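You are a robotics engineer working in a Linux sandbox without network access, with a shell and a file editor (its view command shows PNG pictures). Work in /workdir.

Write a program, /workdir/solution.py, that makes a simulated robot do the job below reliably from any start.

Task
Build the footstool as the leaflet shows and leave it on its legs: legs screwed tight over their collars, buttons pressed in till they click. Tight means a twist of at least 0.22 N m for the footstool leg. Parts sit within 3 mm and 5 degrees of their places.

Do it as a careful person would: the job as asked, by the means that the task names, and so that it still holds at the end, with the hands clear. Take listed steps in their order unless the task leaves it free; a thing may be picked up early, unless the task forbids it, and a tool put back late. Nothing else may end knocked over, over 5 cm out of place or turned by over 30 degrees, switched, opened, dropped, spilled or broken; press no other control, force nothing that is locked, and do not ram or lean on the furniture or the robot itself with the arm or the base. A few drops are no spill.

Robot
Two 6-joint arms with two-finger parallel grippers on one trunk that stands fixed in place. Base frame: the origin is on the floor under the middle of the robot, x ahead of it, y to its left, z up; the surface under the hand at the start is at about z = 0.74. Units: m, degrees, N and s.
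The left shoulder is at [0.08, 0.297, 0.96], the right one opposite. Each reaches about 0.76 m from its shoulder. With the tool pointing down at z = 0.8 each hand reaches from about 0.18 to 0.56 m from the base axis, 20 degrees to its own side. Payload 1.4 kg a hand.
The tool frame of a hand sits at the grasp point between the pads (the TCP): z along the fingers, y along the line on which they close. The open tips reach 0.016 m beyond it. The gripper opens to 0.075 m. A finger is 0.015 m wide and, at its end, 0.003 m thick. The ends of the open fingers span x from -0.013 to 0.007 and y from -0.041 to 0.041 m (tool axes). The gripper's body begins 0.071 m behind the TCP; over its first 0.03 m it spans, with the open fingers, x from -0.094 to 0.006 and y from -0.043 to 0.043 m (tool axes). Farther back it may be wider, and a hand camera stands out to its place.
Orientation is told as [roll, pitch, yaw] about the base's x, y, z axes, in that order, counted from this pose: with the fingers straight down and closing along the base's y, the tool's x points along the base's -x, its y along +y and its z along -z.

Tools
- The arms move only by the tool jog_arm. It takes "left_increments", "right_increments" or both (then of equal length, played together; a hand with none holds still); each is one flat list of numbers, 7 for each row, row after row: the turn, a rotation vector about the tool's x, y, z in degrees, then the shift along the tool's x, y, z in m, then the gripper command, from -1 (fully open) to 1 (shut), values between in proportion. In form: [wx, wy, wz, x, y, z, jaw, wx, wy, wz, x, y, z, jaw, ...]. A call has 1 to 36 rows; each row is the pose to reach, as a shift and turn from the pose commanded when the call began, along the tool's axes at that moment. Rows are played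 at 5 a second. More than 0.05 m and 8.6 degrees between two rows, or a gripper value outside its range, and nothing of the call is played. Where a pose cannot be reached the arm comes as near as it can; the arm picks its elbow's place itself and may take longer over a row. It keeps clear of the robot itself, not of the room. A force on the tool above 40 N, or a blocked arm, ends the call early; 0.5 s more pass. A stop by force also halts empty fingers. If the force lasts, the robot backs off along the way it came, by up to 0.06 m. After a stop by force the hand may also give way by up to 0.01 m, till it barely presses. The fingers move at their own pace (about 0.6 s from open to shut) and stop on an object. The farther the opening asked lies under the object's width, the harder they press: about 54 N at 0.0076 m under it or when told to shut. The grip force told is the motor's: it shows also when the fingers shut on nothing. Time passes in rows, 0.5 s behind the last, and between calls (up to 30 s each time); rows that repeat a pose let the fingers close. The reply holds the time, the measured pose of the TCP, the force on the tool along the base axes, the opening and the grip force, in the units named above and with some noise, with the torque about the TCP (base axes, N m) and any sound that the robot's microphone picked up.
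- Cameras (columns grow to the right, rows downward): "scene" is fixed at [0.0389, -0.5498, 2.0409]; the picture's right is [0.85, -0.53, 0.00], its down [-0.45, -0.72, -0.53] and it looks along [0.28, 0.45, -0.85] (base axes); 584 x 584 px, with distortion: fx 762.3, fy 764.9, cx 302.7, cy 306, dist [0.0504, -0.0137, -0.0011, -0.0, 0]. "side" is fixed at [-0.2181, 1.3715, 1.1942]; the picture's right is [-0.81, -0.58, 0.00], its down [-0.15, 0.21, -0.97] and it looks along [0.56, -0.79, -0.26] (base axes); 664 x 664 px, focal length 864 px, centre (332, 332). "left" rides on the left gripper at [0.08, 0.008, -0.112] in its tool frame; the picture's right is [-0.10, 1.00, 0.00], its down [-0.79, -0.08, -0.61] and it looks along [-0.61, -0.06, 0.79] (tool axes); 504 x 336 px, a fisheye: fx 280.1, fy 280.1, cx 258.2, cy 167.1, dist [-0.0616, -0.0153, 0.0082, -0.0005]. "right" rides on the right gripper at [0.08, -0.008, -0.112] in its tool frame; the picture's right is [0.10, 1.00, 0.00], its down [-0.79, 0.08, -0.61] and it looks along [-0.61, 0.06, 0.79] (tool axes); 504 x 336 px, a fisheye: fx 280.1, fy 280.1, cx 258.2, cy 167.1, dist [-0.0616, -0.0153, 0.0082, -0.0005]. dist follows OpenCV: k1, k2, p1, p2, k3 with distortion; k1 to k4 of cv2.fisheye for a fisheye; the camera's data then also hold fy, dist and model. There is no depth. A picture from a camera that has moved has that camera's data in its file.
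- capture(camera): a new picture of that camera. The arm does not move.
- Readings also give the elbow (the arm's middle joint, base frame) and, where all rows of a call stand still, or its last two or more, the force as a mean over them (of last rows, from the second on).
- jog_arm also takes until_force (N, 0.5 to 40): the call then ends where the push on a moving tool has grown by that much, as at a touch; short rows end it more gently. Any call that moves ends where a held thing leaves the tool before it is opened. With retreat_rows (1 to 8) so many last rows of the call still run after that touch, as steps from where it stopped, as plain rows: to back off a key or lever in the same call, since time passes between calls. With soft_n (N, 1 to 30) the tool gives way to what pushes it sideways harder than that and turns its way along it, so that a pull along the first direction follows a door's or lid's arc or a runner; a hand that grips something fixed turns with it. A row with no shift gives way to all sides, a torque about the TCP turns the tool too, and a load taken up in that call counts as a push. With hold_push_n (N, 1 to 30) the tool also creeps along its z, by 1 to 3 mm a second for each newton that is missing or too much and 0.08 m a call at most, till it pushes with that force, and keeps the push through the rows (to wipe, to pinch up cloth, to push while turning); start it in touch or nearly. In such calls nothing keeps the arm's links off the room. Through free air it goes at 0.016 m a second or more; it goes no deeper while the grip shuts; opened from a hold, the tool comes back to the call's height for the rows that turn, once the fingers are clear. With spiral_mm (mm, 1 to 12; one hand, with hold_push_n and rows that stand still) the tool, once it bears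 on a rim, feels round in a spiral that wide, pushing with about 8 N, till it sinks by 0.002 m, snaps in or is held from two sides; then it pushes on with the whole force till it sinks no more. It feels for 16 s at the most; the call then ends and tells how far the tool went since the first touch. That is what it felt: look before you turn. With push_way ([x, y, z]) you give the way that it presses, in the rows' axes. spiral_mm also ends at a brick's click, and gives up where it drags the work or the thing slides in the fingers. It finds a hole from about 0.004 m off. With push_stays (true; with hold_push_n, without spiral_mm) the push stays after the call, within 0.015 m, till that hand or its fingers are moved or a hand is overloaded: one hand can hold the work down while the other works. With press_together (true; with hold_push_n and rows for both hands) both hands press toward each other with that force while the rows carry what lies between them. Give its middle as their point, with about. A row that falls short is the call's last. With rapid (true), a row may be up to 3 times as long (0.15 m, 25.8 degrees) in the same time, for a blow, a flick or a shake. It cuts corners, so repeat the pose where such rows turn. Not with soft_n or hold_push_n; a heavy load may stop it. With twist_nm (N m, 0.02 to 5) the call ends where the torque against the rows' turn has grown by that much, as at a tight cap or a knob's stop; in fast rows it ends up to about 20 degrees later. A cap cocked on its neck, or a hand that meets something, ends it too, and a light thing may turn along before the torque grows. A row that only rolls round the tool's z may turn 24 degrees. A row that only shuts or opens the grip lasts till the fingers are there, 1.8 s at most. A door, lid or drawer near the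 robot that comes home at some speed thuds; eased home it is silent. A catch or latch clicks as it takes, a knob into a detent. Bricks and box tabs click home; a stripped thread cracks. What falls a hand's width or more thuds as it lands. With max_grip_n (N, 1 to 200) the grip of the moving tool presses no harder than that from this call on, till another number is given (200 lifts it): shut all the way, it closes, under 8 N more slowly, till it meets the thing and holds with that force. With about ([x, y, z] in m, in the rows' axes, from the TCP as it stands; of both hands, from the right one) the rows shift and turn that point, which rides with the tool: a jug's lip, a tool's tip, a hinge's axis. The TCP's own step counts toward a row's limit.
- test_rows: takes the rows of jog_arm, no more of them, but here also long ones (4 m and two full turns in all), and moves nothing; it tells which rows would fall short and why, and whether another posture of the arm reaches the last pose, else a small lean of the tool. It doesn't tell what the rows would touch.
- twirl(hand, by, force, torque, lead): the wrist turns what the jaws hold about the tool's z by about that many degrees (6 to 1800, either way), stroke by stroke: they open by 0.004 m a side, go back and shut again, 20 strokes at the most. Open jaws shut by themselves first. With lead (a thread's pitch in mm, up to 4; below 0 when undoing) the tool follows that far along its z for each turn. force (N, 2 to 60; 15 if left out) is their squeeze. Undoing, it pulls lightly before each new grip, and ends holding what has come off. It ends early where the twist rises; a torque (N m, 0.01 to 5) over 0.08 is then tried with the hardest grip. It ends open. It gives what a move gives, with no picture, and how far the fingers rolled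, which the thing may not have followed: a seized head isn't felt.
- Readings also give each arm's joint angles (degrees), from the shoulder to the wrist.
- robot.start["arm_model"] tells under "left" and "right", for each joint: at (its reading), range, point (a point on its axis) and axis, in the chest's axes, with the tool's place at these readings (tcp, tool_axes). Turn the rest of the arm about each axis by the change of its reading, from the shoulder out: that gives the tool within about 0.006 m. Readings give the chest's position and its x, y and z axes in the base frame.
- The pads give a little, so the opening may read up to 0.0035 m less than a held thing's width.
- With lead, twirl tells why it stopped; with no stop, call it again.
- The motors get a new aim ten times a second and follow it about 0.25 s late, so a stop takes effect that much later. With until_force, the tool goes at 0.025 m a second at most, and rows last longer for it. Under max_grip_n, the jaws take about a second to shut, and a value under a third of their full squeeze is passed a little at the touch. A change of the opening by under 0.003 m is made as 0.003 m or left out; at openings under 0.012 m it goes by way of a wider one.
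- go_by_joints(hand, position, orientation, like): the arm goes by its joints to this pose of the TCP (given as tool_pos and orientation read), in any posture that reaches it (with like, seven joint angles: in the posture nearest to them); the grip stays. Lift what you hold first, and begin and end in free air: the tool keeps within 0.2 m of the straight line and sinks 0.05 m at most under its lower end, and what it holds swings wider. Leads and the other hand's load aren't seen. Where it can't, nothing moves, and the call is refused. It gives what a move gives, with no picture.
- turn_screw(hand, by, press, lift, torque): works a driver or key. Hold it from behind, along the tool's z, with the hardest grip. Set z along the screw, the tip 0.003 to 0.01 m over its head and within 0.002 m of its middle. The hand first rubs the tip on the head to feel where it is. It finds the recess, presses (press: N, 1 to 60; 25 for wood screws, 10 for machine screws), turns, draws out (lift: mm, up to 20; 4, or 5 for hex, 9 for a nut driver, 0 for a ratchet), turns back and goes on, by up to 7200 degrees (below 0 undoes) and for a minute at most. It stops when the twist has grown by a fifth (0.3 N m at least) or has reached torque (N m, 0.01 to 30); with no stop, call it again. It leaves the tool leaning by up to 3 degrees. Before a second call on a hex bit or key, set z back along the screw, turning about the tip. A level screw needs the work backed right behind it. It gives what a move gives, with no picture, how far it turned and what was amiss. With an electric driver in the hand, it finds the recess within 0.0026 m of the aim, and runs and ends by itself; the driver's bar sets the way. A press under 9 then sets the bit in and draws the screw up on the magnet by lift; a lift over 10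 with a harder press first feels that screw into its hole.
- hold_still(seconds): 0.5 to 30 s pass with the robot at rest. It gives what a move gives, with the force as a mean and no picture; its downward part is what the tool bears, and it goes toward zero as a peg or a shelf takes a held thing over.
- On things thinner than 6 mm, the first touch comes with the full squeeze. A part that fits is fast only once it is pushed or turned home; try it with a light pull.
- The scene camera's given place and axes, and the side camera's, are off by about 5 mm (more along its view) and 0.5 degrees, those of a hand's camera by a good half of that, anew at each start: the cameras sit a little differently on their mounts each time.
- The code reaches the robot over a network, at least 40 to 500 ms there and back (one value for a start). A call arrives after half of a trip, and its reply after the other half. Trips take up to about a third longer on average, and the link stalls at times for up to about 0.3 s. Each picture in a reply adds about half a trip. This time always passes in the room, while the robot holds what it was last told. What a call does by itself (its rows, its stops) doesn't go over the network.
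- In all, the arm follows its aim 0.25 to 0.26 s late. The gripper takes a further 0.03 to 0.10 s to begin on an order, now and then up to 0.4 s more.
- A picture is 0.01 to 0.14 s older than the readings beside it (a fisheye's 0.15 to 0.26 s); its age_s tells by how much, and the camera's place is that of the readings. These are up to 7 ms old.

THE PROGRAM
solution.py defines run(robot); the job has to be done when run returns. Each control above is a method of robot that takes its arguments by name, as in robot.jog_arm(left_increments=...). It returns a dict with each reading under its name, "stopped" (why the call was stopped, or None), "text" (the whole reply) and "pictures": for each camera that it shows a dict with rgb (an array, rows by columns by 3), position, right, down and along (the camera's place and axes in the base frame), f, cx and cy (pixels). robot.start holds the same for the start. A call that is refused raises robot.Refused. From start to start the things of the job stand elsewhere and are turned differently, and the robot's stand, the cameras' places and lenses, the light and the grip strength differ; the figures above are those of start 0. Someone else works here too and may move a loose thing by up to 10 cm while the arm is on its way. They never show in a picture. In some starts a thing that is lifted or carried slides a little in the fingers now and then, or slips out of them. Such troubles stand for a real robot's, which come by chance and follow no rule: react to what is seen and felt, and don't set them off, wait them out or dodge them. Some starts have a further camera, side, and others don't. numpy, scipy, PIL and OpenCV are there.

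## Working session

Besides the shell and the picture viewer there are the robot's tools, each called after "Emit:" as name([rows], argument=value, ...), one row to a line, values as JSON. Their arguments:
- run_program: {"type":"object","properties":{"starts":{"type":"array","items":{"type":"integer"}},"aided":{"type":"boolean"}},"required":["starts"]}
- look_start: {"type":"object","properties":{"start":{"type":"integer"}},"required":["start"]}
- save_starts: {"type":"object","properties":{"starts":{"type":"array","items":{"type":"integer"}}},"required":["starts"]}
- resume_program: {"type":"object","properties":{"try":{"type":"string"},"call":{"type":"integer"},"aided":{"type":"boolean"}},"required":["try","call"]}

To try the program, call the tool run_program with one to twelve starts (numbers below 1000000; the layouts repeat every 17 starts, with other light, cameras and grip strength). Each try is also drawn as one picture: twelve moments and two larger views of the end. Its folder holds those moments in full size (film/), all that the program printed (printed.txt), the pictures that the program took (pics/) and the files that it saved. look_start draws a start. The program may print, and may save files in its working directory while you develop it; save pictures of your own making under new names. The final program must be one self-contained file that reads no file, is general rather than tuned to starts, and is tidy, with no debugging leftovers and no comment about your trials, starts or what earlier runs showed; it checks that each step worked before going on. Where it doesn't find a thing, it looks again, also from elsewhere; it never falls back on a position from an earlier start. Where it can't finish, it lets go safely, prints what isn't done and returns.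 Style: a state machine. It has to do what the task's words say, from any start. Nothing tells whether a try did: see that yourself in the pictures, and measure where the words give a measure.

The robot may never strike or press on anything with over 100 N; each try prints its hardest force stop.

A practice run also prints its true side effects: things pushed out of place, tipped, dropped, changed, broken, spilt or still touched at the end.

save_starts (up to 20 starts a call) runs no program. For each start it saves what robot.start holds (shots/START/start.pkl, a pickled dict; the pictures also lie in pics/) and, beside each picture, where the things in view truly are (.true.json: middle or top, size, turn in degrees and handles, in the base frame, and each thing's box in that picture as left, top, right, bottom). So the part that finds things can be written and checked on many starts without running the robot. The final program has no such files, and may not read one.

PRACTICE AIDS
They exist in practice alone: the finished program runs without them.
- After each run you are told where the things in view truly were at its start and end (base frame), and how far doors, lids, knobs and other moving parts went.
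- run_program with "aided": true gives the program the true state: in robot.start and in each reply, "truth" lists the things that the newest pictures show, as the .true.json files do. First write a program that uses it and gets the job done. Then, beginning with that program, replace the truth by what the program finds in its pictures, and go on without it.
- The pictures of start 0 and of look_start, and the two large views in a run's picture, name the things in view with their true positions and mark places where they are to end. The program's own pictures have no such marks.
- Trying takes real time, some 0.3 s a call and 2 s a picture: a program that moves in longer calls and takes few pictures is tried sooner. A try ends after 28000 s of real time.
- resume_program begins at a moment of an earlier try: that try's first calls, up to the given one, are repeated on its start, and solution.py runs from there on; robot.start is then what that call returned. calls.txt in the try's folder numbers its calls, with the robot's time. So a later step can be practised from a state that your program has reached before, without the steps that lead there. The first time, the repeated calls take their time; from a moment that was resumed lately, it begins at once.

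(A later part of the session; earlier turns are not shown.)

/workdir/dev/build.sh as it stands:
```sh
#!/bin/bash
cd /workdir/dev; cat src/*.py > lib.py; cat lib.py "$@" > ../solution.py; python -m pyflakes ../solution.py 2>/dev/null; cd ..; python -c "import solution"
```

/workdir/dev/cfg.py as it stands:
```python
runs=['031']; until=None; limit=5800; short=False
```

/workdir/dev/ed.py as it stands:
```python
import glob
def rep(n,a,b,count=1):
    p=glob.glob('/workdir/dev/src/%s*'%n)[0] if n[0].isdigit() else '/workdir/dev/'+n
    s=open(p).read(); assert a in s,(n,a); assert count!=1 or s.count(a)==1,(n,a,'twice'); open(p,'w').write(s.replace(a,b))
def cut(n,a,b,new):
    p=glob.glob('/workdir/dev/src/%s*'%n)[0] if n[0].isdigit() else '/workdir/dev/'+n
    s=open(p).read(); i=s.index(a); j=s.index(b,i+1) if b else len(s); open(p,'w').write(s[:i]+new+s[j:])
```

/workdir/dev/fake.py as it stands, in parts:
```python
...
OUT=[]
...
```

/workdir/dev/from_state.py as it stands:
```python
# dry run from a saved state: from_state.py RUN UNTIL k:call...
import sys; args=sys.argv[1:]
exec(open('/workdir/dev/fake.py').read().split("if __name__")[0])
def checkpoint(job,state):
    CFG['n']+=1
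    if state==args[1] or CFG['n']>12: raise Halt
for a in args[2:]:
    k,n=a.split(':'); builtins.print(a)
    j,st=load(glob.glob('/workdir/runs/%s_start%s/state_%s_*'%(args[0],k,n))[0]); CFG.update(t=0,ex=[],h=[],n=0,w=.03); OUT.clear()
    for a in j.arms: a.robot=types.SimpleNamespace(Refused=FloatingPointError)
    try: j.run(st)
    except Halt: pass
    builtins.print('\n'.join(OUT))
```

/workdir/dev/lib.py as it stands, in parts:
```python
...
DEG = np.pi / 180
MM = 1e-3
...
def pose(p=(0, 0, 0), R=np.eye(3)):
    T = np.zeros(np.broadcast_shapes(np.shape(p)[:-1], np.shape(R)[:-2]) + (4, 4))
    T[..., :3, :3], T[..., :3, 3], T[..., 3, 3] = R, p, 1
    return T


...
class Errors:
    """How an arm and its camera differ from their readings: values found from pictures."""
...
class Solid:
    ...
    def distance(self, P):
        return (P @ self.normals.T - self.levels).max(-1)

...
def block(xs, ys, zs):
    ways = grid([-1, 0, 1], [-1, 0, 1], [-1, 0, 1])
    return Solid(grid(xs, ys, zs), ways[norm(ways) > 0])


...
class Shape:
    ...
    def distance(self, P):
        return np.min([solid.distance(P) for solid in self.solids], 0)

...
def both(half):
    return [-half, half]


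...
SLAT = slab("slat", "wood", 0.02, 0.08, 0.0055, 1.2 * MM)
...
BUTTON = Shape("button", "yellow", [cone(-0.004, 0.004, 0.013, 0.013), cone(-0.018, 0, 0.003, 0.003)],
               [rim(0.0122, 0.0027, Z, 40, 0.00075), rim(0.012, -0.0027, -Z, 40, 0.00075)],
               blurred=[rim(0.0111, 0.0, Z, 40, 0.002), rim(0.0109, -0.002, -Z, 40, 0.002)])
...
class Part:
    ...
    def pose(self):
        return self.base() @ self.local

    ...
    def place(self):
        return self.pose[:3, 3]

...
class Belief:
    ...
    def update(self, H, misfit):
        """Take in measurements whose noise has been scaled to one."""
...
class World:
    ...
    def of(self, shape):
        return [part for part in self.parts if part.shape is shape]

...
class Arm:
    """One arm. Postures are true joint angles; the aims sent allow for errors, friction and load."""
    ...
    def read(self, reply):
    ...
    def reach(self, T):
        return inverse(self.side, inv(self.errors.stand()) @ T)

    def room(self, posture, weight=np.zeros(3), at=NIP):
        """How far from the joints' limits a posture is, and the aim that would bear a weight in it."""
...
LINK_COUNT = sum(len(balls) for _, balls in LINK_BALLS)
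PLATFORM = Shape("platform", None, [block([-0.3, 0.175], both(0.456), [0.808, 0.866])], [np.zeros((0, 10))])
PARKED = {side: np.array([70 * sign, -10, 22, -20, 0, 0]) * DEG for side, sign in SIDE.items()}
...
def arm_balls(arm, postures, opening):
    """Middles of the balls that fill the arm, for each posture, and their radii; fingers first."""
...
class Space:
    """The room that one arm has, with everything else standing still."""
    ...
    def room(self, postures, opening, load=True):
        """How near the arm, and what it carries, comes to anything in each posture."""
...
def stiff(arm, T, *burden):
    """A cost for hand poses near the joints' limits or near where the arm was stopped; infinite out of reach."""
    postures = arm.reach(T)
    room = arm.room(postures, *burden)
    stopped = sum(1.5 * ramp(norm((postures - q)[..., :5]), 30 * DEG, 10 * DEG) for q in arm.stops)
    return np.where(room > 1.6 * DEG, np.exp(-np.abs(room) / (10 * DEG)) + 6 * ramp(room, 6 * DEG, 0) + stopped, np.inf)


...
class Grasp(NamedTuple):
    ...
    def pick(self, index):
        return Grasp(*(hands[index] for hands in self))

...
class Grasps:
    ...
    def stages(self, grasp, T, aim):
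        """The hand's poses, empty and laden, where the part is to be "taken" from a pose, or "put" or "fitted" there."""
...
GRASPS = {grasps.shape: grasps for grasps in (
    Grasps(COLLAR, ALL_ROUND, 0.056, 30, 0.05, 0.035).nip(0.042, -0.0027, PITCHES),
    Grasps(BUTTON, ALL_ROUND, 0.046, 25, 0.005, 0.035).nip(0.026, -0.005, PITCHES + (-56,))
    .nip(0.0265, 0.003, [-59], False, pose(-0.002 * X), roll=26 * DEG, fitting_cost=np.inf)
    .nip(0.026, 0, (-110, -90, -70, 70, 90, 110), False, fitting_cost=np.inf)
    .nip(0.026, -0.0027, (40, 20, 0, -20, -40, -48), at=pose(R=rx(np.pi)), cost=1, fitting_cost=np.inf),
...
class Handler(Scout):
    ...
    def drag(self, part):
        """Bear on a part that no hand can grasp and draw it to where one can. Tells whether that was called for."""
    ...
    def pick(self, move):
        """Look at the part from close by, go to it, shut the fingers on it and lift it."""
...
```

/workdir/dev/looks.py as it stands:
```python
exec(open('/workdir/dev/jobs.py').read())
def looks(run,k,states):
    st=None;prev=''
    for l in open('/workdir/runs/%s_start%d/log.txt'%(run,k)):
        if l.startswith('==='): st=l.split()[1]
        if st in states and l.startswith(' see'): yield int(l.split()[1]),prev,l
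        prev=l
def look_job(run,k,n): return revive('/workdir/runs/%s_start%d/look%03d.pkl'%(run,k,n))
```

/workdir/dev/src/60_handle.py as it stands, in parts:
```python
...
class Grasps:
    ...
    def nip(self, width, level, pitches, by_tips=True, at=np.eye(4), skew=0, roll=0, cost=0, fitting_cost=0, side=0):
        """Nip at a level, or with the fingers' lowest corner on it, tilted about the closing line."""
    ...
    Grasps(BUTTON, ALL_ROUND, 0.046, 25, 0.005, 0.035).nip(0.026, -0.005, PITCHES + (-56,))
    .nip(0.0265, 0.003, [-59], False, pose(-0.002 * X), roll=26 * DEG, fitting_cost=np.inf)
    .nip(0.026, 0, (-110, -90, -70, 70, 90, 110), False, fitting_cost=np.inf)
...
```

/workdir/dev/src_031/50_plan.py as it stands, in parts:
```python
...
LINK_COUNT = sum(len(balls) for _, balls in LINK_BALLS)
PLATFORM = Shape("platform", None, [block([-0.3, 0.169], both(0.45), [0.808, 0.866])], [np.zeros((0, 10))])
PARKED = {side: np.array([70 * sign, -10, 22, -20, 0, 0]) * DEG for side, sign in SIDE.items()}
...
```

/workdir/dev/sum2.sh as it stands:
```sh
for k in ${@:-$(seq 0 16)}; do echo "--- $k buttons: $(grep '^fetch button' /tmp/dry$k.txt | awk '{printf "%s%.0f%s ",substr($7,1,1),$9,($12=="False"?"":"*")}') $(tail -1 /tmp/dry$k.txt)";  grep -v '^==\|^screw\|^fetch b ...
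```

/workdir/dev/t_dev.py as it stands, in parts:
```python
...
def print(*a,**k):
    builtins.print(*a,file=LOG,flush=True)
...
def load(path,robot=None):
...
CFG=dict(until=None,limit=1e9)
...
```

```bash
cd /workdir/dev; timeout 570 python fake.py > /tmp/fake.out 2>&1; bash sum2.sh $(seq 0 16) | cut -c1-220
```

```text
--- 0 buttons: l3 l4* l2 l3* l1 l1 l1 r2* l1 l1 l2  == end cpu 49 t 1512
 left 3.2 pitch 170 [0.49 0.38 0.84] 135; left 15.7 pitch 90 [0.51 0.28 0.89] 135; left 14.9 pitch 20 [0.54 0.31 0.89] 120;rest 10.670905054535837 [1.3  1.32 0.82 7.23];slat left 1.0 pitch 28;slat left 1.2 pitch 28;pad l
--- 1 buttons: l3 l1 l2 l1 l1 r4* l2 r2 r3* l1  == end cpu 51 t 1398
 left 3.0 pitch 170 [0.44 0.16 0.84] 38; left 12.5 pitch 90 [0.46 0.19 0.89] 7;rest 8.885749851827649 [0.45 0.75 0.83 6.85];slat left 1.1 pitch 28;slat left 0.5 pitch 20;pad left 6.8 pitch 74;The footstool is built.;
--- 2 buttons: l3 r5* l2 l4 l1 l1 r3* l1 r3* l1 l2  == end cpu 50 t 1525
 left 3.2 pitch 170 [0.51 0.33 0.84] 128; left 23.1 pitch 90 [0.54 0.28 0.89] 128; left 11.7 pitch 40 [0.51 0.33 0.89] 45;rest 9.231002917246483 [0.79 1.15 3.66 3.63];slat left 6.0 pitch 52;slat left 0.9 pitch 28;pad lef
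--- 3 buttons: r2 r2 r1 r1 r1 r1 r0 r0  == end cpu 55 t 1374
 left 2.7 pitch 170 [ 0.42 -0.08  0.84] 15; right 12.4 pitch 28 [ 0.42 -0.05  0.89] 172;rest 8.226064174170572 [1.1  1.42 1.3  4.4 ];slat left 2.6 pitch 0 [0.29 0.17 0.75];slat right 1.0 pitch 20;slat left 0.7 pitch 28;p
--- 4 buttons: r4 r5* l2 r4* l2 r4* l1 r1 r2 r1 r3* l0  == end cpu 83 t 1589
 left 2.9 pitch 170 [0.42 0.11 0.84] 98; right 18.5 pitch 90 [0.46 0.07 0.89] 38; left 13.2 pitch 28 [0.49 0.04 0.89] 7;rest 9.900823009634532 [1.76 1.63 1.61 4.91];slat left 2.7 pitch 35;slat left 0.5 pitch 28;pad left 
--- 5 buttons: r3 r2 r3 r2 r4* l1 r1 r3* l1 r1  == end cpu 68 t 1550
 left 3.0 pitch 170 [0.39 0.09 0.84] 90; left 21.3 pitch 90 [0.46 0.11 0.89] 142; left 34.4 pitch 28 [0.42 0.07 0.89] 120;rest 25.1515314309679 [ 0.7   1.1   0.62 22.73];slat left 0.9 pitch 28;slat left 0.8 pitch 0;shift
--- 6 buttons: r3 r5 r2 r1 r3* l1 r2 r3 r2  == end cpu 66 t 1426
 left 2.9 pitch 170 [ 0.39 -0.13  0.84] 7; right 18.6 pitch 90 [ 0.44 -0.01  0.89] 75; right 23.7 pitch 28 [ 0.49 -0.01  0.89] 75;rest 16.862981748474823 [ 1.68  1.34  1.07 12.78];slat left 0.7 pitch 28;slat left 2.0 pit
--- 7 buttons: l3 l2 l1 l2 l0 r3* l1 r2* l1 r2* l1  == end cpu 65 t 1623
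 left 3.1 pitch 170 [0.46 0.28 0.84] 120; left 19.8 pitch 90 [0.49 0.21 0.89] 112; left 14.3 pitch 28 [0.46 0.26 0.89] 23;rest 12.460916282149594 [ 0.29  0.66  0.8  10.72];slat left 1.0 pitch 28;slat left 0.4 pitch 28;pa
--- 8 buttons: r5* l4 l2 r5* l2 l1 r3* l1 r2* l0 r3* l1 r3* l1  == end cpu 54 t 1723
shift leg right 3.4 pitch 44 [ 0.55 -0.1   0.8 ] -0; left 3.1 pitch 170 [0.51 0.14 0.84] 105; left 20.7 pitch 90 [0.54 0.14 0.89] 128;rest 26.87366235199336 [ 2.4   1.64  1.61 21.23];slat left 2.7 pitch 35;slat left 0.5 
--- 9 buttons: l1 l2 l3 r3* l1 r2* l0 l2 l2 r3* l0  == end cpu 64 t 1492
 left 2.9 pitch 170 [0.46 0.21 0.84] 45; left 23.4 pitch 90 [0.46 0.21 0.89] 30; left 47.6 pitch 20 [0.44 0.23 0.89] 45;rest 37.13562177552061 [ 0.07  0.78  0.4  35.89];slat left 0.4 pitch 20;slat left 0.7 pitch 20; left
--- 10 buttons: l3 r4* l2 r4* l2 l1 r2* l1 l1 r2* l0 r2* l0  == end cpu 53 t 1645
 left 3.0 pitch 170 [0.46 0.16 0.84] 38; right 21.1 pitch 40 [0.49 0.14 0.89] 105; left 24.1 pitch 20 [0.51 0.19 0.89] 120;rest 19.512273309030995 [ 1.39  0.7   1.98 15.45];slat left 0.9 pitch 28;slat left 1.8 pitch 28;p
--- 11 buttons: l2 l1 r3 l2 r3* l2 l2 l2 l4  == end cpu 78 t 1554
drag slat left 17.1 pitch 40 [0.04 0.06 0.  ];drag slat right 13.4 pitch 40 [0.03 0.   0.  ]; left 3.1 pitch 170 [0.42 0.16 0.84] 38; left 14.8 pitch 90 [0.44 0.16 0.89] 15; left 19.9 pitch 20 [0.44 0.14 0.89] 0;rest 17.
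--- 12 buttons: r5* l2 l2 r5* l2 r6* l2 r3* l1 r2* l0 r2 r10* l2  == end cpu 44 t 1551
 left 3.0 pitch 170 [0.46 0.16 0.84] 38; left 15.0 pitch 90 [0.49 0.19 0.89] 7;rest 14.538943620962007 [ 0.75  1.09  1.2  11.5 ];slat left 1.8 pitch 28;slat left 0.5 pitch 28;pad left 11.5 pitch 74;The footstool is built
--- 13 buttons: l1 l3 r2 r7 r4* l1 r3* l1 r2 r1  == end cpu 60 t 1433
drag slat left 4.3 pitch 25 [0.04 0.06 0.  ];drag slat right 6.5 pitch 40 [0.04 0.   0.  ]; left 2.8 pitch 170 [ 0.39 -0.03  0.84] 15; right 17.7 pitch 90 [0.44 0.11 0.89] 52;rest 25.0354986209294 [ 0.16  0.36  0.42 24.1
--- 14 buttons: l5 l4 r2 l2 r3 r3* l1 r2* l1 r2* l1  == end cpu 52 t 1569
 left 3.0 pitch 170 [ 0.44 -0.01  0.84] 23; right 16.6 pitch 28 [0.44 0.09 0.89] 112; left 19.3 pitch 28 [0.54 0.11 0.89] 105;rest 14.019987535824892 [2.54 1.66 2.92 6.9 ];slat left 2.5 pitch 35;slat left 2.8 pitch 35;pa
--- 15 buttons: l3 r6* l2 l1 r5 r3* l1 r2 r3* l1 r3  == end cpu 46 t 1486
 left 3.0 pitch 170 [ 0.44 -0.01  0.84] 23; left 10.2 pitch 90 [0.49 0.16 0.89] 23;rest 6.361231133432486 [0.74 0.69 0.77 4.16];slat left 1.0 pitch 28;slat left 0.4 pitch 20;pad left 4.2 pitch 72;The footstool is built.;
--- 16 buttons: l6 l5 l1 l0 l2 r2* l0 r2* l0 r3* l1  == end cpu 44 t 1435
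 left 3.0 pitch 170 [0.46 0.26 0.84] 52; left 13.0 pitch 90 [0.49 0.31 0.89] 23;rest 9.315602366526042 [0.57 1.37 1.44 5.94];slat left 2.3 pitch 35;slat left 0.5 pitch 20;pad left 5.9 pitch 74;The footstool is built.;
```

```bash
cd /workdir/dev; grep -L "is built" /tmp/dry*.txt; grep "button" /tmp/dry12.txt | tail -3 | cut -c1-120; grep -c "^shift button" /tmp/dry*.txt | sed 's/.tmp.dry//;s/.txt//' | paste -sd' '; cat > /tmp/t.py <<'E'
exec(open('/workdir/dev/looks.py').read())
j=load(glob.glob('/workdir/runs/031_start46/state_1596_*')[0])[0]
b=max(j.world.of(BUTTON),key=lambda b:b.place[0]); a=j.arms[0]; G=GRASPS[BUTTON]; sp=Space(j.world,a,[b],alone=True)
for row in (13,14):
    g=G.all.pick([row]); e,l=G.stages(g,b.pose,'taken')
    for s in e+l:
        c=stiff(a,s)[0]; ok=np.flatnonzero(np.isfinite(c)); print(row,ok,c[ok],sp.room(a.reach(s[0][ok]),.046)/MM if len(ok) else '')
E
python /tmp/t.py
```

```text
fetch button at [0.425, -0.33, 0.754] right cost 2.2 pitch 35 False
fetch button at [0.73, -0.028, 0.758] right cost 10.4 pitch 59 [ 0.49 -0.09  0.75]
fetch button at [0.485, -0.09, 0.754] left cost 1.5 pitch 10 False
0:4 1:1 10:1 11:2 12:1 13:1 14:2 15:2 16:1 2:2 3:2 4:2 5:2 6:2 7:4 8:5 9:1
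13 [] [] 
13 [2] [5.21] [22.49]
13 [] [] 
13 [2] [5.21] [22.49]
14 [1 2 3] [0.55 0.43 0.55] [1.   1.07 1.19]
14 [1 2 3] [0.52 0.42 0.53] [15.55 23.59 30.69]
14 [1 2 3] [0.55 0.43 0.55] [1.   1.07 1.19]
14 [1 2 3] [0.52 0.42 0.53] [15.55 23.59 30.69]
```

```bash
cd /workdir/dev; python - <<'E'
from ed import *
rep('60','''.nip(0.0265, 0.003, [-59], False, pose(-0.002 * X), roll=26 * DEG, fitting_cost=np.inf)''','''.nip(0.0265, 0.003, (-58, -59.5), False, pose(-0.002 * X), roll=-31 * DEG, fitting_cost=np.inf)''')
E
bash build.sh t_dev.py; sed -i 's/(13,14)/(14,15)/' /tmp/t.py; python /tmp/t.py; sed -i 's/roll=-31/roll=31/' src/60_handle.py;  bash build.sh t_dev.py; python /tmp/t.py; cat src/25_trace.py
```

```text
14 [0 1 2] [0.71 0.45 1.54] [1.39 4.96 4.99]
14 [0 1 2] [0.54 0.44 1.1 ] [-0.32 22.6  23.47]
14 [0 1 2] [0.71 0.45 1.54] [1.39 4.96 4.99]
14 [0 1 2] [0.54 0.44 1.1 ] [-0.32 22.6  23.47]
15 [0 1 2] [0.48 0.4  0.52] [1.62 2.26 2.24]
15 [0 1 2] [0.47 0.38 0.49] [-0.09 22.63 23.53]
15 [0 1 2] [0.48 0.4  0.52] [1.62 2.26 2.24]
15 [0 1 2] [0.47 0.38 0.49] [-0.09 22.63 23.53]
14 [1 2 3] [1.6  0.45 0.61] [4.96 4.94 4.92]
14 [1 2 3] [1.16 0.44 0.53] [13.68 23.58 32.  ]
14 [1 2 3] [1.6  0.45 0.61] [4.96 4.94 4.92]
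14 [1 2 3] [1.16 0.44 0.53] [13.68 23.58 32.  ]
15 [1 2 3] [0.52 0.4  0.48] [2.27 2.35 2.47]
15 [1 2 3] [0.49 0.38 0.46] [13.14 23.84 31.82]
15 [1 2 3] [0.52 0.4  0.48] [2.27 2.35 2.47]
15 [1 2 3] [0.49 0.38 0.46] [13.14 23.84 31.82]


# ---------------------------------------------------------------- fitting a part's outline to a picture

def hidden(eye, P, bodies, margin):
    """Whether points lie behind any of these bodies, each a shape with its pose."""
    behind = np.zeros(len(P), bool)
    sight = unit(P - eye)
    for shape, T in bodies:
        near = ~behind & (norm(cross(T[:3, 3] - eye, sight)) < shape.radius + margin)
        if near.any():
            back = inv(T)
            own_eye, points = carry(back, eye), carry(back, P[near])
            behind[near] = np.any([solid.hides(own_eye, points, margin) for solid in shape.solids], 0)
    return behind


PATCH = grid(*[np.arange(-24, 25) * MM] * 2, [0]).reshape(49, 49, 3)


def eyelet(view, T, hole):
    """Looks for the metal ring of a hole in the pad, by its lack of colour. Gives how far it lies from where
    it is expected, if it shows in full, and whether the hole is plainly covered."""
    sight, pixels = carry(inv(T), view.pose[:3, 3]) - hole, view.project(carry(T, hole + PATCH))
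    free, out = view.free(pixels), norm(PATCH)
    if sight[2] / norm(sight) ** 2 < 1.3 or unit(sight)[2] < 0.25 or free.mean() < 0.3:
        return None, False
    red, _, blue = sample(view.smooth, pixels).transpose(2, 0, 1)
    colour = (red - blue) / (red + 10)
    bare = np.float32(np.where(free, ramp(colour / max(0.2, np.percentile(colour[free], 70)), 0.8, 0.4), 1))
    core, around = (cv2.filter2D(bare, -1, np.float32(mask / mask.sum())[15:-15, 15:-15])
                    for mask in (out < 3 * MM, np.abs(out - 8 * MM) < MM))
    merit = np.where(out < 0.017, core - 10 * around, -1)
    if merit.max() < 0.5:
        return None, core[out < 6 * MM].max() < 0.25
    own = bare * (norm(PATCH - PATCH.reshape(-1, 3)[merit.argmax()]) < 7.5 * MM)
    return np.tensordot(own, PATCH, 2) / own.sum(), False


class Trace:
    """The outline that a shape should show at a pose, and how it must move to match the picture."""

    NOISE = 0.55

    def __init__(self, view, shape, T, others):
        self.view, self.shape, self.start, self.others = view, shape, T, others
        self.twist, self.swell = np.zeros(6), 0.0
        self.match = self.foreign = self.bare = 0.0
        self.draw()

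    def draw(self):
        """Work out the visible outline at the pose reached so far."""
        view, T = self.view, moved(self.start, self.twist)
        eye = view.pose[:3, 3]
        P, out, contour = self.shape.outline(carry(inv(T), eye))
        own = ~hidden(carry(inv(T), eye), P, [(self.shape, np.eye(4))] * (self.shape in (FRAME, STOOL, FOOTSTOOL)), -0.2 * MM)
        world = carry(T, P)
        shown = own & view.free(view.project(world)) & (norm(world - view.palm) > 0.045)
        shown[shown] = ~hidden(eye, world[shown], self.others, 1.5 * MM)
        if self.shape is BUTTON:  # It does not stand out against the pad.
            shown &= ~hidden(eye, world + unit(world - eye), [body for body in self.others if body[0].holes.size], 4 * MM)
        self.share = (shown & contour).sum() / max(1, (own & contour).sum())
        self.points, self.out, self.contour = P[shown], out[shown], contour[shown]

    def linear(self):
        """Pixels of the outline, the way across it there, and how far a twist moves it that way."""
        T = moved(self.start, self.twist)
        P, out = carry(T, self.points), self.out @ T[:3, :3].T
        pixels, G = self.view.slopes(P, T[:3, 3])
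        along = np.einsum("nij,nj->ni", G[:, :, :3], cross(out, P - self.view.pose[:3, 3]))
        across = unit(along)[:, ::-1] * [1, -1]
        across *= np.sign(np.einsum("ni,nij,nj->n", across, G[:, :, :3], out))[:, None]
        return pixels, across, np.einsum("ni,nij->nj", across, G), G.mean(0)

    def slide(self, spread):
        """Shift the whole outline to where the part's colour fills it best."""
        pixels, across, _, G = self.linear()
        S = G @ spread @ G.T + np.eye(2)
        reach = min(45.0, 3.5 * np.sqrt(np.linalg.eigvalsh(S)[1]))
        some = np.flatnonzero(self.contour)[::1 + self.contour.sum() // 50]
        shifts = grid(*[np.linspace(-reach, reach, 2 * int(reach / 1.5) + 1)] * 2, [0])[:, :2]
        colours = self.view.colours
        image = (np.float32(colours["warm"]) + colours[self.shape.colour]) / 510
        inner, outer = (sample(image, shifts[:, None] + pixels[some] + k * across[some]) for k in (-2, 2))
        merit = (inner - outer).mean(1) - 0.012 * np.einsum("ni,ij,nj->n", shifts, np.linalg.inv(S), shifts)
        self.twist = spread @ G.T @ np.linalg.solve(S, shifts[merit.argmax()])

    def cover(self, spread):
        """Move the shape so that it covers the pixels of its colour and no others. This works from far off."""
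        view, dice, eye = self.view, np.random.default_rng(0), self.view.pose[:3, 3]
        pixels = dice.random((4000, 2)) * view.rgb.shape[1::-1]
        far = eye + view.rays(pixels)
        alike = [body for body in self.others if body[0].colour == self.shape.colour]
        telling = view.free(pixels) & ~hidden(eye, far, alike, 3 * MM)
        far, gains = far[telling], 2 * view.shows(self.shape.colour, pixels[telling]) - 1
        hull = self.shape.hull()
        scale, best = np.linalg.cholesky(spread + 1e-9 * np.eye(6)), dice.normal(0, 1, (15, 6))
        for _ in range(7):
            steps = np.vstack([best, dice.multivariate_normal(best.mean(0), np.cov(best.T) + 0.002 * np.eye(6), 70)])
            merits = [gains @ hull.hides(carry(back, eye), carry(back, far), 0.0)
                      for back in inv(np.array([moved(self.start, scale @ step) for step in steps]))]
            best = steps[np.argsort(3 * norm(steps) ** 2 - merits)[:15]]
        self.twist = scale @ best[0]
        self.draw()

    def edges(self, pixels, across, reach):
        """How far across the outline the likeliest edge lies at each point, and how clear it is."""
        offsets = np.arange(-reach - 1.5, reach + 1.51, 0.5)
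        spots = pixels[:, None] + across[:, None] * offsets[:, None]
        rgb = sample(self.view.smooth, spots, cv2.INTER_CUBIC)
        change = (rgb[:, 3:] - rgb[:, :-3]) / 1.5
        cooling = np.maximum(0, change @ [-0.6, -0.4, 0.85]) * self.contour[:, None]
        strength = norm(change) / 1.7 + 2 * cooling
        offsets = offsets[1:-4] + 0.75
        before, here, after = strength[:, :-2], strength[:, 1:-1], strength[:, 2:]
        clear = np.minimum(here / (rgb[:, 2:-3].mean(2) + 25), 0.25) / 0.25
        if reach > 3:
            warm = self.view.shows("warm", spots)
            clear = clear * (0.5 + 0.5 * (warm[:, :-5] - warm[:, 5:]))
        clear = clear * (here >= before) * (here > after) * self.view.free(spots[:, 2:-3], 1)
        best = np.arange(len(pixels)), (clear * np.exp(-(offsets / reach) ** 2)).argmax(1)
        between = (after - before)[best] / (2 * here - before - after + 1e-6)[best].clip(1e-6) / 4
        return offsets[best[1]] + np.clip(between, -0.25, 0.25), ramp(clear[best], 0.08, 0.4)

    def find_holes(self):
        """The holes that show, and their pixels."""
        T = moved(self.start, self.twist)
        found = [(hole, eyelet(self.view, T, hole)[0]) for hole in self.shape.holes]
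        self.holes, off = np.array([pair for pair in found if pair[1] is not None]).reshape(-1, 2, 3).transpose(1, 0, 2)
        self.hole_pixels = self.view.project(carry(T, self.holes + off))

    def hole_misfits(self):
        """How a twist moves the holes in the picture, and how far off they are."""
        T = moved(self.start, self.twist)
        pixels, G = self.view.slopes(carry(T, self.holes), T[:3, 3])
        return G.reshape(-1, 6), (self.hole_pixels - pixels).ravel()

    def shows_wrong_face(self):
        """Whether a button's peg shows on the face that is taken for its top, or is missing from the other one."""
        T, out = moved(self.start, self.twist), norm(PATCH) / 2
        eye = carry(inv(T), self.view.pose[:3, 3])
        pixels = self.view.project(carry(T, PATCH / 2 + 0.004 * np.sign(eye[2]) * Z))
        if abs(unit(eye)[2]) < max(0.3, 1.5 * norm(eye)) or not self.view.free(pixels)[out < 6 * MM].all():
            return False
        yellow = sample(self.view.smooth, pixels) @ [1, 0, -1]
        middle, around = np.percentile(yellow[out < 4 * MM], 15), np.median(yellow[np.abs(out - 7 * MM) < 2.5 * MM])
        return middle < 0.79 * around if eye[2] > 0 else middle > 0.9 * around

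    def fit(self, spread, from_afar=False):
        """Fit the pose, which is known beforehand to within this covariance. Tells if it matches."""
        self.find_holes()
        if from_afar or len(self.holes) < 2 and self.contour.sum() >= 8:
            (self.cover if from_afar else self.slide)(spread)
            self.find_holes()
        by_holes = len(self.holes) > 1
        if by_holes:
            G, misfit = self.hole_misfits()
            self.twist = spread @ G.T @ np.linalg.solve(G @ spread @ G.T + np.eye(len(G)), misfit + G @ self.twist)
        prior = np.linalg.inv(np.pad(spread + 1e-9 * np.eye(6), (0, 1)) + np.diag([0] * 6 + [0.2 ** 2]))
        for reach in (8, 5, 3, 2, 1.5) if self.shape.radius > 0.03 else (4, 3, 2, 1.5):
            if reach > 2:
                self.draw()
            if self.contour.sum() < (1 if by_holes else 8):
                return False
            pixels, across, J, _ = self.linear()
            misfit, clear = self.edges(pixels + across * (self.swell * self.contour)[:, None], across, reach)
            crowding = np.sum(norm(pixels[:, None] - pixels) < 3, 1) * (1 + len(self.holes)) ** 2
            trust = clear * np.where(self.contour, 1, 0.4 * (reach < 3)) / crowding + 1e-9
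            rows, more = self.hole_misfits()
            J, misfit = np.vstack([np.c_[J, self.contour], np.pad(rows, ((0, 0), (0, 1)))]), np.r_[misfit, more]
            noise = np.r_[self.NOISE / np.sqrt(trust), np.full(len(more), 0.25)] * max(1, reach / 2)
            step, weights = robust_step(J, misfit, noise, prior, np.r_[self.twist, self.swell], reach * 0.7)
            self.twist, self.swell = self.twist + step[:6], self.swell + step[6]
        self.left, more = np.split(misfit - J @ step, [len(pixels)])
        inside = self.view.shows("table", pixels - 2.5 * across)[self.contour] < 0.5
        self.match = np.mean(inside & ((np.abs(self.left) < 1) & (clear > 0.1))[self.contour])
        self.match = min(1, self.match + 0.25 * by_holes * np.sum(norm(more.reshape(-1, 2)) < 1))
        self.bare = 1 - inside.mean()
        if self.shape is BUTTON and self.shows_wrong_face():
            self.match = 0.0
        self.foreign = np.mean(self.view.shows("warm", pixels - 2.5 * across)[self.contour] < 0.35)
        self.summarise(J, weights, misfit - J @ step)
        return self.match > 0.55 and (by_holes or self.foreign < 0.35)

    def summarise(self, J, weights, left):
        """Boil the fit down to six measurements of the twist, each with a noise of one."""
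        info = J.T @ (J * weights[:, None])
        pull = J.T @ (weights * (left + J @ np.r_[self.twist, self.swell]))
        share = info[:6, 6] / (info[6, 6] + 0.2 ** -2)
        info, pull = info[:6, :6] - np.outer(share, info[6, :6]), pull[:6] - share * pull[6]
        sight = self.start[:3, 3] - self.view.pose[:3, 3]
        blur = 0.12 * norm(sight) / self.view.focal[0] + 0.08 * MM
        floor = np.diag(np.repeat([blur, blur / self.shape.radius], 3))
        floor[:3, :3] += 1.5 * blur / self.shape.radius * np.outer(sight, unit(sight))
        strengths, ways = np.linalg.eigh(floor @ info @ floor)
        strengths = np.maximum(strengths, 1e-9)
        gain = np.sqrt(strengths / (1 + strengths))
        self.rows = gain[:, None] * ways.T @ inv(floor)
        self.misfit = gain * (ways.T @ floor @ pull) / strengths
```

```bash
cd /workdir/runs; for d in 027_* 028_* 029_* 031_*; do echo $d $(grep -h ended $d/printed.txt); done; grep -h "did not stay\|does not go in" 030_*/log.txt 031_*/log.txt | awk '{print $1,$3,$(NF-1),$NF}' | sort | uniq -c; nproc
```

```text
027_start0 ended None t 69.5 real 63 cpu 1
028_start0 ended None t 0.0 real 0 cpu 1
029_start0 ended None t 165.2 real 191 cpu 1
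031_start20 ended ('buttons', 1371, 2471.6) t 2477.0 real 2938 cpu 149
031_start28 ended ('clear_bench', 173, 304.0) t 327.3 real 338 cpu 33
031_start30 ended ('buttons', 1670, 3027.7) t 3067.4 real 3500 cpu 211
031_start32 ended ('turn_over', 1254, 3519.9) t 3756.2 real 4889 cpu 1618
031_start33 ended ('buttons', 1365, 2621.3) t 2625.4 real 2893 cpu 84
031_start34 ended ('buttons', 1079, 1880.2) t 1907.1 real 2176 cpu 75
031_start36 ended ('turn_over', 1017, 1714.2) t 1718.5 real 2050 cpu 52
031_start39 ended ('buttons', 2067, 4075.2) t 4177.3 real 4961 cpu 137
031_start40 ended ('buttons', 1484, 2359.7) t 2484.5 real 2951 cpu 124
031_start42 ended ('pad', 1582, 2578.5) t 2589.7 real 3511 cpu 193
031_start43 ended ('buttons', 1247, 2035.4) t 2039.3 real 2431 cpu 95
031_start46 ended ('buttons', 1745, 2845.6) t 2890.4 real 3352 cpu 232
      2 buttons: button go in
      1 buttons: button was put
      1 collars: collar was put
      3 legs: leg go in
      1 legs: leg was put
      1 slats: slat go in
2
```

```bash
cd /workdir/dev; echo "runs=['031']; until='clear_bench'; limit=5800; short=False" > cfg.py; bash build.sh t_dev.py; free -g | head -2; df -h /workdir | tail -1
```

```text
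               total        used        free      shared  buff/cache   available
Mem:               3           0           3           0           0           3
/dev/vda        252G   14G   69G  17% /
```

Emit:
run_program(starts=[35], aided=true)

```text
start 35: the program ran to its end; ended at 108 s after 55 calls; force stops 0; side effects: none; picture: runs/032_start35/film.png
truly, at the start (base frame, m): footstool frame middle [0.472, 0.217, 0.762], turned 81.0 degrees; leg collar middle [0.449, -0.173, 0.744], turned -176.0 degrees; leg collar middle [0.473, -0.036, 0.744], turned 10.0 degrees; leg collar middle [0.506, -0.313, 0.744], turned 70.0 degrees; leg collar middle [0.226, -0.024, 0.744], turned 70.0 degrees; footstool slat middle [0.248, 0.305, 0.746], turned 159.0 degrees; footstool slat middle [0.255, 0.122, 0.746], turned 4.0 degrees; footstool pad middle [0.41, 0.593, 0.767], turned -93.0 degrees; footstool leg middle [0.501, -0.241, 0.805], turned -52.0 degrees; footstool leg middle [0.553, 0.024, 0.805], turned -103.0 degrees; footstool leg middle [0.552, -0.123, 0.805], turned 89.0 degrees; footstool leg middle [0.628, -0.189, 0.805], turned 89.0 degrees; footstool button middle [0.316, 0.107, 0.751], turned 38.0 degrees; footstool button middle [0.311, -0.299, 0.751], turned -86.0 degrees; footstool button middle [0.685, -0.197, 0.751], turned 143.0 degrees; footstool button middle [0.573, -0.037, 0.751], turned 45.0 degrees
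truly, at the end (base frame, m): footstool frame middle [0.472, 0.217, 0.762], turned 81.0 degrees; leg collar middle [0.449, -0.173, 0.744], turned -176.0 degrees; leg collar middle [0.473, -0.036, 0.744], turned 10.0 degrees; leg collar middle [0.506, -0.313, 0.744], turned 70.0 degrees; leg collar middle [0.226, -0.024, 0.744], turned 70.0 degrees; footstool slat middle [0.248, 0.305, 0.746], turned 159.0 degrees; footstool slat middle [0.255, 0.122, 0.746], turned 4.0 degrees; footstool pad middle [0.41, 0.593, 0.767], turned -93.0 degrees; footstool leg middle [0.501, -0.241, 0.805], turned -52.0 degrees; footstool leg middle [0.553, 0.024, 0.805], turned -103.0 degrees; footstool leg middle [0.552, -0.123, 0.805], turned 89.0 degrees; footstool leg middle [0.628, -0.189, 0.805], turned 89.0 degrees; footstool button middle [0.316, 0.107, 0.751], turned 38.0 degrees; footstool button middle [0.311, -0.299, 0.751], turned -86.0 degrees; footstool button middle [0.685, -0.197, 0.751], turned 143.0 degrees; footstool button middle [0.573, -0.037, 0.751], turned 45.0 degrees
ended ('clear_bench', 55, 108.0) t 108.0 real 127 cpu 11
```

Emit:
run_program(starts=[37], aided=true)

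```text
start 37: the program ran to its end; ended at 123 s after 55 calls; force stops 0; side effects: none; picture: runs/033_start37/film.png
truly, at the start (base frame, m): footstool frame middle [0.413, 0.092, 0.762], turned -102.0 degrees; leg collar middle [0.434, -0.151, 0.744], turned 96.0 degrees; leg collar middle [0.624, -0.458, 0.744], turned 63.0 degrees; leg collar middle [0.429, -0.343, 0.744], turned 77.0 degrees; leg collar middle [0.24, -0.422, 0.744], turned 128.0 degrees; footstool slat middle [0.23, 0.155, 0.746], turned -4.0 degrees; footstool slat middle [0.221, -0.099, 0.746], turned 7.0 degrees; footstool pad middle [0.382, 0.45, 0.767], turned -121.0 degrees; footstool leg middle [0.594, 0.069, 0.805], turned -76.0 degrees; footstool leg middle [0.521, -0.163, 0.805], turned 76.0 degrees; footstool leg middle [0.515, -0.474, 0.805], turned 15.0 degrees; footstool leg middle [0.691, -0.228, 0.805], turned -131.0 degrees; footstool button middle [0.382, -0.447, 0.751], turned 166.0 degrees; footstool button middle [0.586, -0.333, 0.751], turned -124.0 degrees; footstool button middle [0.41, -0.247, 0.751], turned -148.0 degrees; footstool button middle [0.321, -0.115, 0.751], turned -9.0 degrees
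truly, at the end (base frame, m): footstool frame middle [0.413, 0.092, 0.762], turned -102.0 degrees; leg collar middle [0.434, -0.151, 0.744], turned 96.0 degrees; leg collar middle [0.624, -0.458, 0.744], turned 63.0 degrees; leg collar middle [0.429, -0.343, 0.744], turned 77.0 degrees; leg collar middle [0.24, -0.422, 0.744], turned 128.0 degrees; footstool slat middle [0.23, 0.155, 0.746], turned -4.0 degrees; footstool slat middle [0.221, -0.099, 0.746], turned 7.0 degrees; footstool pad middle [0.382, 0.45, 0.767], turned -121.0 degrees; footstool leg middle [0.594, 0.069, 0.805], turned -76.0 degrees; footstool leg middle [0.521, -0.163, 0.805], turned 76.0 degrees; footstool leg middle [0.515, -0.474, 0.805], turned 15.0 degrees; footstool leg middle [0.691, -0.228, 0.805], turned -131.0 degrees; footstool button middle [0.382, -0.447, 0.751], turned 166.0 degrees; footstool button middle [0.586, -0.333, 0.751], turned -124.0 degrees; footstool button middle [0.41, -0.247, 0.751], turned -148.0 degrees; footstool button middle [0.321, -0.115, 0.751], turned -9.0 degrees
ended ('clear_bench', 55, 122.7) t 122.7 real 146 cpu 27
```

```bash
cd /workdir/runs; ls -l --time-style=full-iso 03[23]_*/state_* | awk '{print $7,$9}'
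```

```text
00:37:11.819120430 032_start35/state_1_1.2.pkl
00:39:17.715714852 032_start35/state_55_108.0.pkl
00:40:10.943763480 033_start37/state_1_1.2.pkl
00:42:35.766713517 033_start37/state_55_122.7.pkl
```

```bash
cd /workdir/dev; echo "runs=['034']; until=None; limit=4200; short=False" > cfg.py; bash build.sh t_dev.py; rm -rf src_034; cp -r src src_034; timeout 200 python from_state.py 031 done 46:1596 2>&1 | cut -c1-150 | tail -4; timeout 300 python from_state.py 031 collars 28:55 2>&1 | cut -c1-150 | tail -12; python -m pyflakes lib.py | grep -v "undefined name '\(U6\|true_\|checkpoint\|traceback\|keep_view\|log_view\)" | head
```

```text
46:1596
fetch button at [0.729, -0.029, 0.757] right cost 8.0 pitch 58 [ 0.28 -0.09  0.75]
fetch button at [0.275, -0.09, 0.754] left cost 0.6 pitch 28 False
Not done: 1 of the buttons did not click.
28:55
shift button at [0.503, 0.176, 0.758] left cost 3.9 pitch 0 [0.53 0.61 0.75] -135
shift button at [0.447, -0.121, 0.766] right cost 1.9 pitch 0 [ 0.5  -0.3   0.75] -135
drag slat at [0.182, 0.095, 0.746] right cost 12.4 pitch 40 [0.03 0.   0.  ]
drag slat at [0.176, 0.322, 0.746] left cost 16.4 pitch 40 [0.04 0.06 0.  ]
python3.13: No module named pyflakes
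```

```bash
cd /workdir/dev; grep "slat" /tmp/dry11.txt | cut -c1-130; grep "^drag\|^shift" ../runs/031_start28/log.txt | cut -c1-130; cat > /tmp/t.py <<'E'
import sys; args=['031','collars']
exec(open('/workdir/dev/fake.py').read().split("if __name__")[0])
j,st=load(glob.glob('/workdir/runs/031_start28/state_55_*')[0]); CFG.update(t=0,ex=[],h=[],n=0,w=.03)
def rr(a,q,o):
    m,r=arm_balls(a,q[None],o); d=PLATFORM.distance(m[0])-r; i=d.argmin(); return '%.1f ball %d at %s'%(d[i]/MM,i,m[0,i]/MM)
a=j.arms[1]
for q in ([-45.58,30.7,26.83,-40.68,-22.09,-33.68],[-47.34,33.85,29.59,-46.42,-23.2,-32.25],[-46.71,32.4,27.81,-43.52,-22.09,-33.03],[-47.25,33.51,29.18,-45.78,-22.91,-32.04]):
    builtins.print('old',rr(a,np.array(q)*DEG,0.0),rr(a,np.array(q)*DEG+a.errors.values[Errors.ZERO],0.0))
f0=Arm.follow
def f(s,p,*a,**k):
    f0(s,p,*a,**k); builtins.print(s.side,s.posture/DEG,rr(s,s.posture,s.opening),'|',rr(s,s.q,s.opening))
Arm.follow=f
for s in j.world.of(SLAT): j.drag(s)
builtins.print(OUT)
E
python /tmp/t.py
```

```text
drag slat at [0.176, 0.321, 0.746] left cost 17.1 pitch 40 [0.04 0.06 0.  ]
drag slat at [0.182, 0.094, 0.746] right cost 13.4 pitch 40 [0.03 0.   0.  ]
shift slat at [0.207, 0.094, 0.746] left cost 21.0 pitch 20 [0.29 0.51 0.8 ] 69
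== slats cpu 65 t 1015
fetch slat at [0.287, 0.505, 0.8] left cost 1.4 pitch 20 False
fetch slat at [0.211, 0.381, 0.746] left cost 13.7 pitch 40 [0.47 0.34 0.75]
fetch slat at [0.47, 0.345, 0.745] left cost 0.8 pitch 10 False
shift button at [0.503, 0.176, 0.758] left cost 3.9 pitch 0 [0.53 0.61 0.75] -135
shift button at [0.447, -0.121, 0.766] right cost 1.9 pitch 0 [ 0.5  -0.3   0.75] -135
drag slat at [0.182, 0.096, 0.746] left cost 9.1 pitch 25 [0.03 0.   0.  ]
drag slat at [0.182, 0.095, 0.746] left cost 9.2 pitch 25 [0.03 0.   0.  ]
drag slat at [0.182, 0.095, 0.746] left cost 9.2 pitch 25 [0.03 0.   0.  ]
drag slat at [0.182, 0.095, 0.746] left cost 9.2 pitch 25 [0.03 0.   0.  ]
drag slat at [0.182, 0.095, 0.746] left cost 9.2 pitch 25 [0.03 0.   0.  ]
drag slat at [0.182, 0.095, 0.746] left cost 9.2 pitch 25 [0.03 0.   0.  ]
drag slat at [0.182, 0.095, 0.746] left cost 9.2 pitch 25 [0.03 0.   0.  ]
drag slat at [0.182, 0.095, 0.746] left cost 9.2 pitch 25 [0.03 0.   0.  ]
drag slat at [0.182, 0.095, 0.746] left cost 9.2 pitch 25 [0.03 0.   0.  ]
old 3.1 ball 29 at [181.38 110.92 809.04] 10.8 ball 29 at [187.93 103.13 801.05]
old -7.2 ball 46 at [184.82  97.9  868.5 ] -3.6 ball 46 at [188.36  93.17 861.58]
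old 1.1 ball 32 at [180.62 108.44 806.83] 3.7 ball 46 at [195.72  92.1  873.32]
old -5.4 ball 46 at [186.22  97.22 871.25] -2.2 ball 46 at [189.81  92.46 864.31]
right [ 51.06  49.97   4.73 -46.39  40.34 -78.2 ] 12.9 ball 29 at [191.18  60.86 802.8 ] | 18.1 ball 26 at [192.59  72.08 796.53]
right [ 53.85  52.67   6.56 -53.29  40.69 -81.84] 19.4 ball 35 at [198.02  74.29 793.64] | 22.1 ball 35 at [203.64  82.02 795.45]
right [ 53.87  54.07   6.42 -54.56  40.69 -81.87] 22.3 ball 38 at [206.86  65.72 794.2 ] | 24.3 ball 62 at [189.15  86.58 909.26]
right [ 51.08  57.06   0.06 -48.83  40.34 -78.23] 40.9 ball 62 at [215.46  77.5  910.27] | 39.4 ball 62 at [214.19  86.55 909.36]
right [ 51.05  54.84   0.27 -46.8   40.34 -78.18] 35.5 ball 32 at [215.04  81.78 791.61] | 41.8 ball 29 at [215.69  94.14 784.92]
right [ 50.98  50.69   0.1  -42.41  40.33 -78.09] 21.2 ball 23 at [197.86  94.94 799.92] | 28.5 ball 23 at [205.24 101.92 800.3 ]
right [-70. -10.  22. -20.   0.   0.] 101.8 ball 0 at [ 161.34 -495.76  969.49] | 109.5 ball 0 at [ 159.89 -508.14  971.11]
left [  1.47  34.7   33.31 -28.    -8.46 -79.41] 4.9 ball 26 at [182.43 324.05 806.95] | -7.2 ball 23 at [169.24 323.66 813.51]
left [  0.47  37.22  38.44 -35.78  -9.11 -78.63] 15.0 ball 35 at [196.13 322.54 798.09] | 7.4 ball 32 at [183.1  324.01 799.22]
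left [  0.48  39.12  38.33 -37.57  -9.1  -78.64] 19.0 ball 38 at [204.   321.55 802.51] | 9.4 ball 35 at [191.08 322.63 800.95]
left [ 12.37  44.14  26.69 -30.11  -1.39 -87.74] 49.1 ball 35 at [231.13 383.16 789.09] | 39.3 ball 32 at [218.84 382.95 790.27]
left [ 12.35  41.4   26.83 -27.51  -1.4  -87.73] 44.5 ball 29 at [217.94 383.77 783.33] | 32.2 ball 26 at [206.   382.33 789.94]
left [ 12.31  36.21  26.51 -22.01  -1.43 -87.7 ] 30.0 ball 23 at [206.69 382.31 797.44] | 22.3 ball 23 at [199.03 381.04 811.99]
['drag slat at [0.182, 0.095, 0.746] right cost 12.4 pitch 40 [0.03 0.   0.  ]', 'drag slat at [0.176, 0.322, 0.746] left cost 16.4 pitch 40 [0.04 0.06 0.  ]']
```

```bash
cd /workdir/dev; python - <<'E'
from ed import *
rep('50','block([-0.3, 0.175], both(0.456), [0.808, 0.866])','block([-0.3, 0.169], both(0.45), [0.808, 0.866])')
E
bash build.sh t_dev.py; grep -n "def stand" -A4 src/20_belief.py; cat > /tmp/t2.py <<'E'
exec(open('/workdir/dev/looks.py').read())
import re,types
def rr(side,q,o):
    a=types.SimpleNamespace(side=side,errors=types.SimpleNamespace(stand=lambda:np.eye(4)))
    m,r=arm_balls(a,q[None],o); d=PLATFORM.distance(m[0])-r; i=d.argmin(); return '%.0f b%d %s'%(d[i]/MM,i,np.round(m[0,i]/MM))
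for f in sorted(glob.glob('/workdir/runs/*/log.txt')):
    n=0
    for l in open(f):
        if l.startswith('STOP') and "robot's body" in l and n<4:
            n+=1
            side='left' if 'left hand' in l else 'right'; Q=[np.array(x.split(),float)*DEG for x in re.findall(r'\[([-\d. ]+)\]',l) if len(x.split())==6]
            print(f[14:25],side,re.findall(r'row (\d+): the arm.*?short by ([\d.]+)',l),*[rr(side,q,o)+';' for q in Q for o in (0,.06)])
E
python /tmp/t2.py
```

```text
015_start9/ right [('4', '0.004')] 8 b54 [190. -55. 881.]; 2 b22 [177. -45. 870.]; 3 b54 [189. -57. 874.]; -1 b22 [175. -47. 864.];
015_start9/ left [('32', '0.021')] 21 b52 [182. -78. 904.]; 8 b43 [187. -49. 877.]; 5 b45 [ 175. -127.  877.]; -6 b44 [164. -92. 870.];
015_start9/ left [('3', '0.003')] 18 b52 [ 188. -107.  897.]; 6 b43 [188. -76. 872.]; 16 b52 [ 202. -156.  876.]; 7 b43 [ 189. -125.  853.];
020_start6/ right [('1', '0.032')] 29 b48 [ 214. -233.  886.]; 24 b18 [ 206. -221.  862.]; 76 b23 [ 179. -280.  944.]; 76 b23 [ 194. -306.  943.];
026_start9/ left [('1', '0.008')] 17 b46 [203.  18. 864.]; 5 b41 [187.  17. 841.]; 10 b46 [196.  22. 861.]; -3 b41 [179.  22. 838.];
030_start18 right [('13', '0.005')] -10 b57 [171.  -9. 863.]; -10 b57 [171.  -9. 863.]; -15 b57 [166.  -9. 851.]; -15 b57 [166.  -9. 851.];
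030_start18 right [('1', '0.033')] -9 b57 [171.  -5. 868.]; -9 b57 [171.  -5. 868.]; 69 b63 [ 141. -271.  985.]; 69 b63 [ 141. -271.  985.];
030_start18 right [('1', '0.016')] -9 b57 [171.  -5. 868.]; -9 b57 [171.  -5. 868.]; -16 b61 [166.  13. 805.]; -16 b61 [166.  13. 805.];
030_start21 left [('1', '0.006')] 1 b46 [185. -86. 875.]; -10 b41 [172. -96. 852.]; -9 b46 [176. -81. 870.]; -20 b41 [162. -90. 847.];
030_start21 left [('5', '0.014')] 16 b62 [202. -92. 883.]; -6 b38 [ 172. -210.  868.]; 11 b46 [ 183. -201.  891.]; -11 b41 [ 169. -211.  868.];
030_start21 left [('2', '0.003')] 21 b44 [ 189. -118.  889.]; 12 b43 [194. -83. 876.]; 5 b44 [ 184. -116.  873.]; -1 b44 [175. -88. 873.];
030_start21 left [('1', '0.013')] 18 b49 [ 196. -210.  888.]; -3 b43 [ 177. -219.  872.]; 8 b49 [ 193. -208.  878.]; -9 b43 [ 173. -217.  862.];
030_start22 left [('3', '0.008')] -1 b72 [195.  14. 899.]; -1 b72 [195.  14. 899.]; -13 b72 [185.   5. 891.]; -13 b72 [185.   5. 891.];
030_start23 left [('1', '0.005')] 24 b52 [202.  93. 891.]; 10 b43 [192. 113. 858.]; 13 b52 [199.  95. 868.]; 8 b43 [190. 116. 835.];
030_start23 right [('1', '0.011')] 1 b72 [169. -31. 909.]; 1 b72 [169. -31. 909.]; -14 b56 [187.  31. 887.]; -14 b56 [187.  31. 887.];
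031_start28 left [('3', '0.005')] 21 b29 [193. 109. 802.]; -5 b29 [167. 102. 816.]; 11 b46 [197.  96. 862.]; -13 b35 [163.  98. 815.];
031_start28 left [('4', '0.006')] 20 b29 [192. 109. 799.]; -6 b29 [166. 103. 813.]; 12 b46 [198.  97. 863.]; -13 b35 [163.  99. 817.];
031_start28 left [('5', '0.006')] 21 b32 [194. 108. 805.]; -5 b32 [168. 101. 819.]; 12 b46 [198.  94. 863.]; -12 b35 [164.  96. 817.];
031_start28 left [('5', '0.004')] 19 b46 [205.  95. 873.]; -7 b32 [167. 100. 814.]; 13 b46 [199.  95. 864.]; -12 b35 [164.  97. 818.];
031_start40 right [('2', '0.006')] 0 b72 [172.  -7. 908.]; 0 b72 [172.  -7. 908.]; -7 b56 [193.  66. 891.]; -7 b56 [193.  66. 891.];
031_start42 left [('3', '0.008')] -18 b62 [170. 448. 855.]; -18 b62 [170. 448. 855.]; -23 b61 [163. 446. 830.]; -23 b61 [163. 446. 830.];
031_start42 left [('1', '0.012')] -18 b62 [170. 448. 853.]; -18 b62 [170. 448. 853.]; 7 b61 [168. 455. 892.]; 7 b61 [168. 455. 892.];
031_start42 left [('1', '0.013')] -19 b61 [165. 450. 838.]; -19 b61 [165. 450. 838.]; 7 b61 [168. 454. 892.]; 7 b61 [168. 454. 892.];
031_start42 left [('1', '0.014')] -19 b61 [165. 450. 838.]; -19 b61 [165. 450. 838.]; 7 b61 [168. 454. 892.]; 7 b61 [168. 454. 892.];
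```

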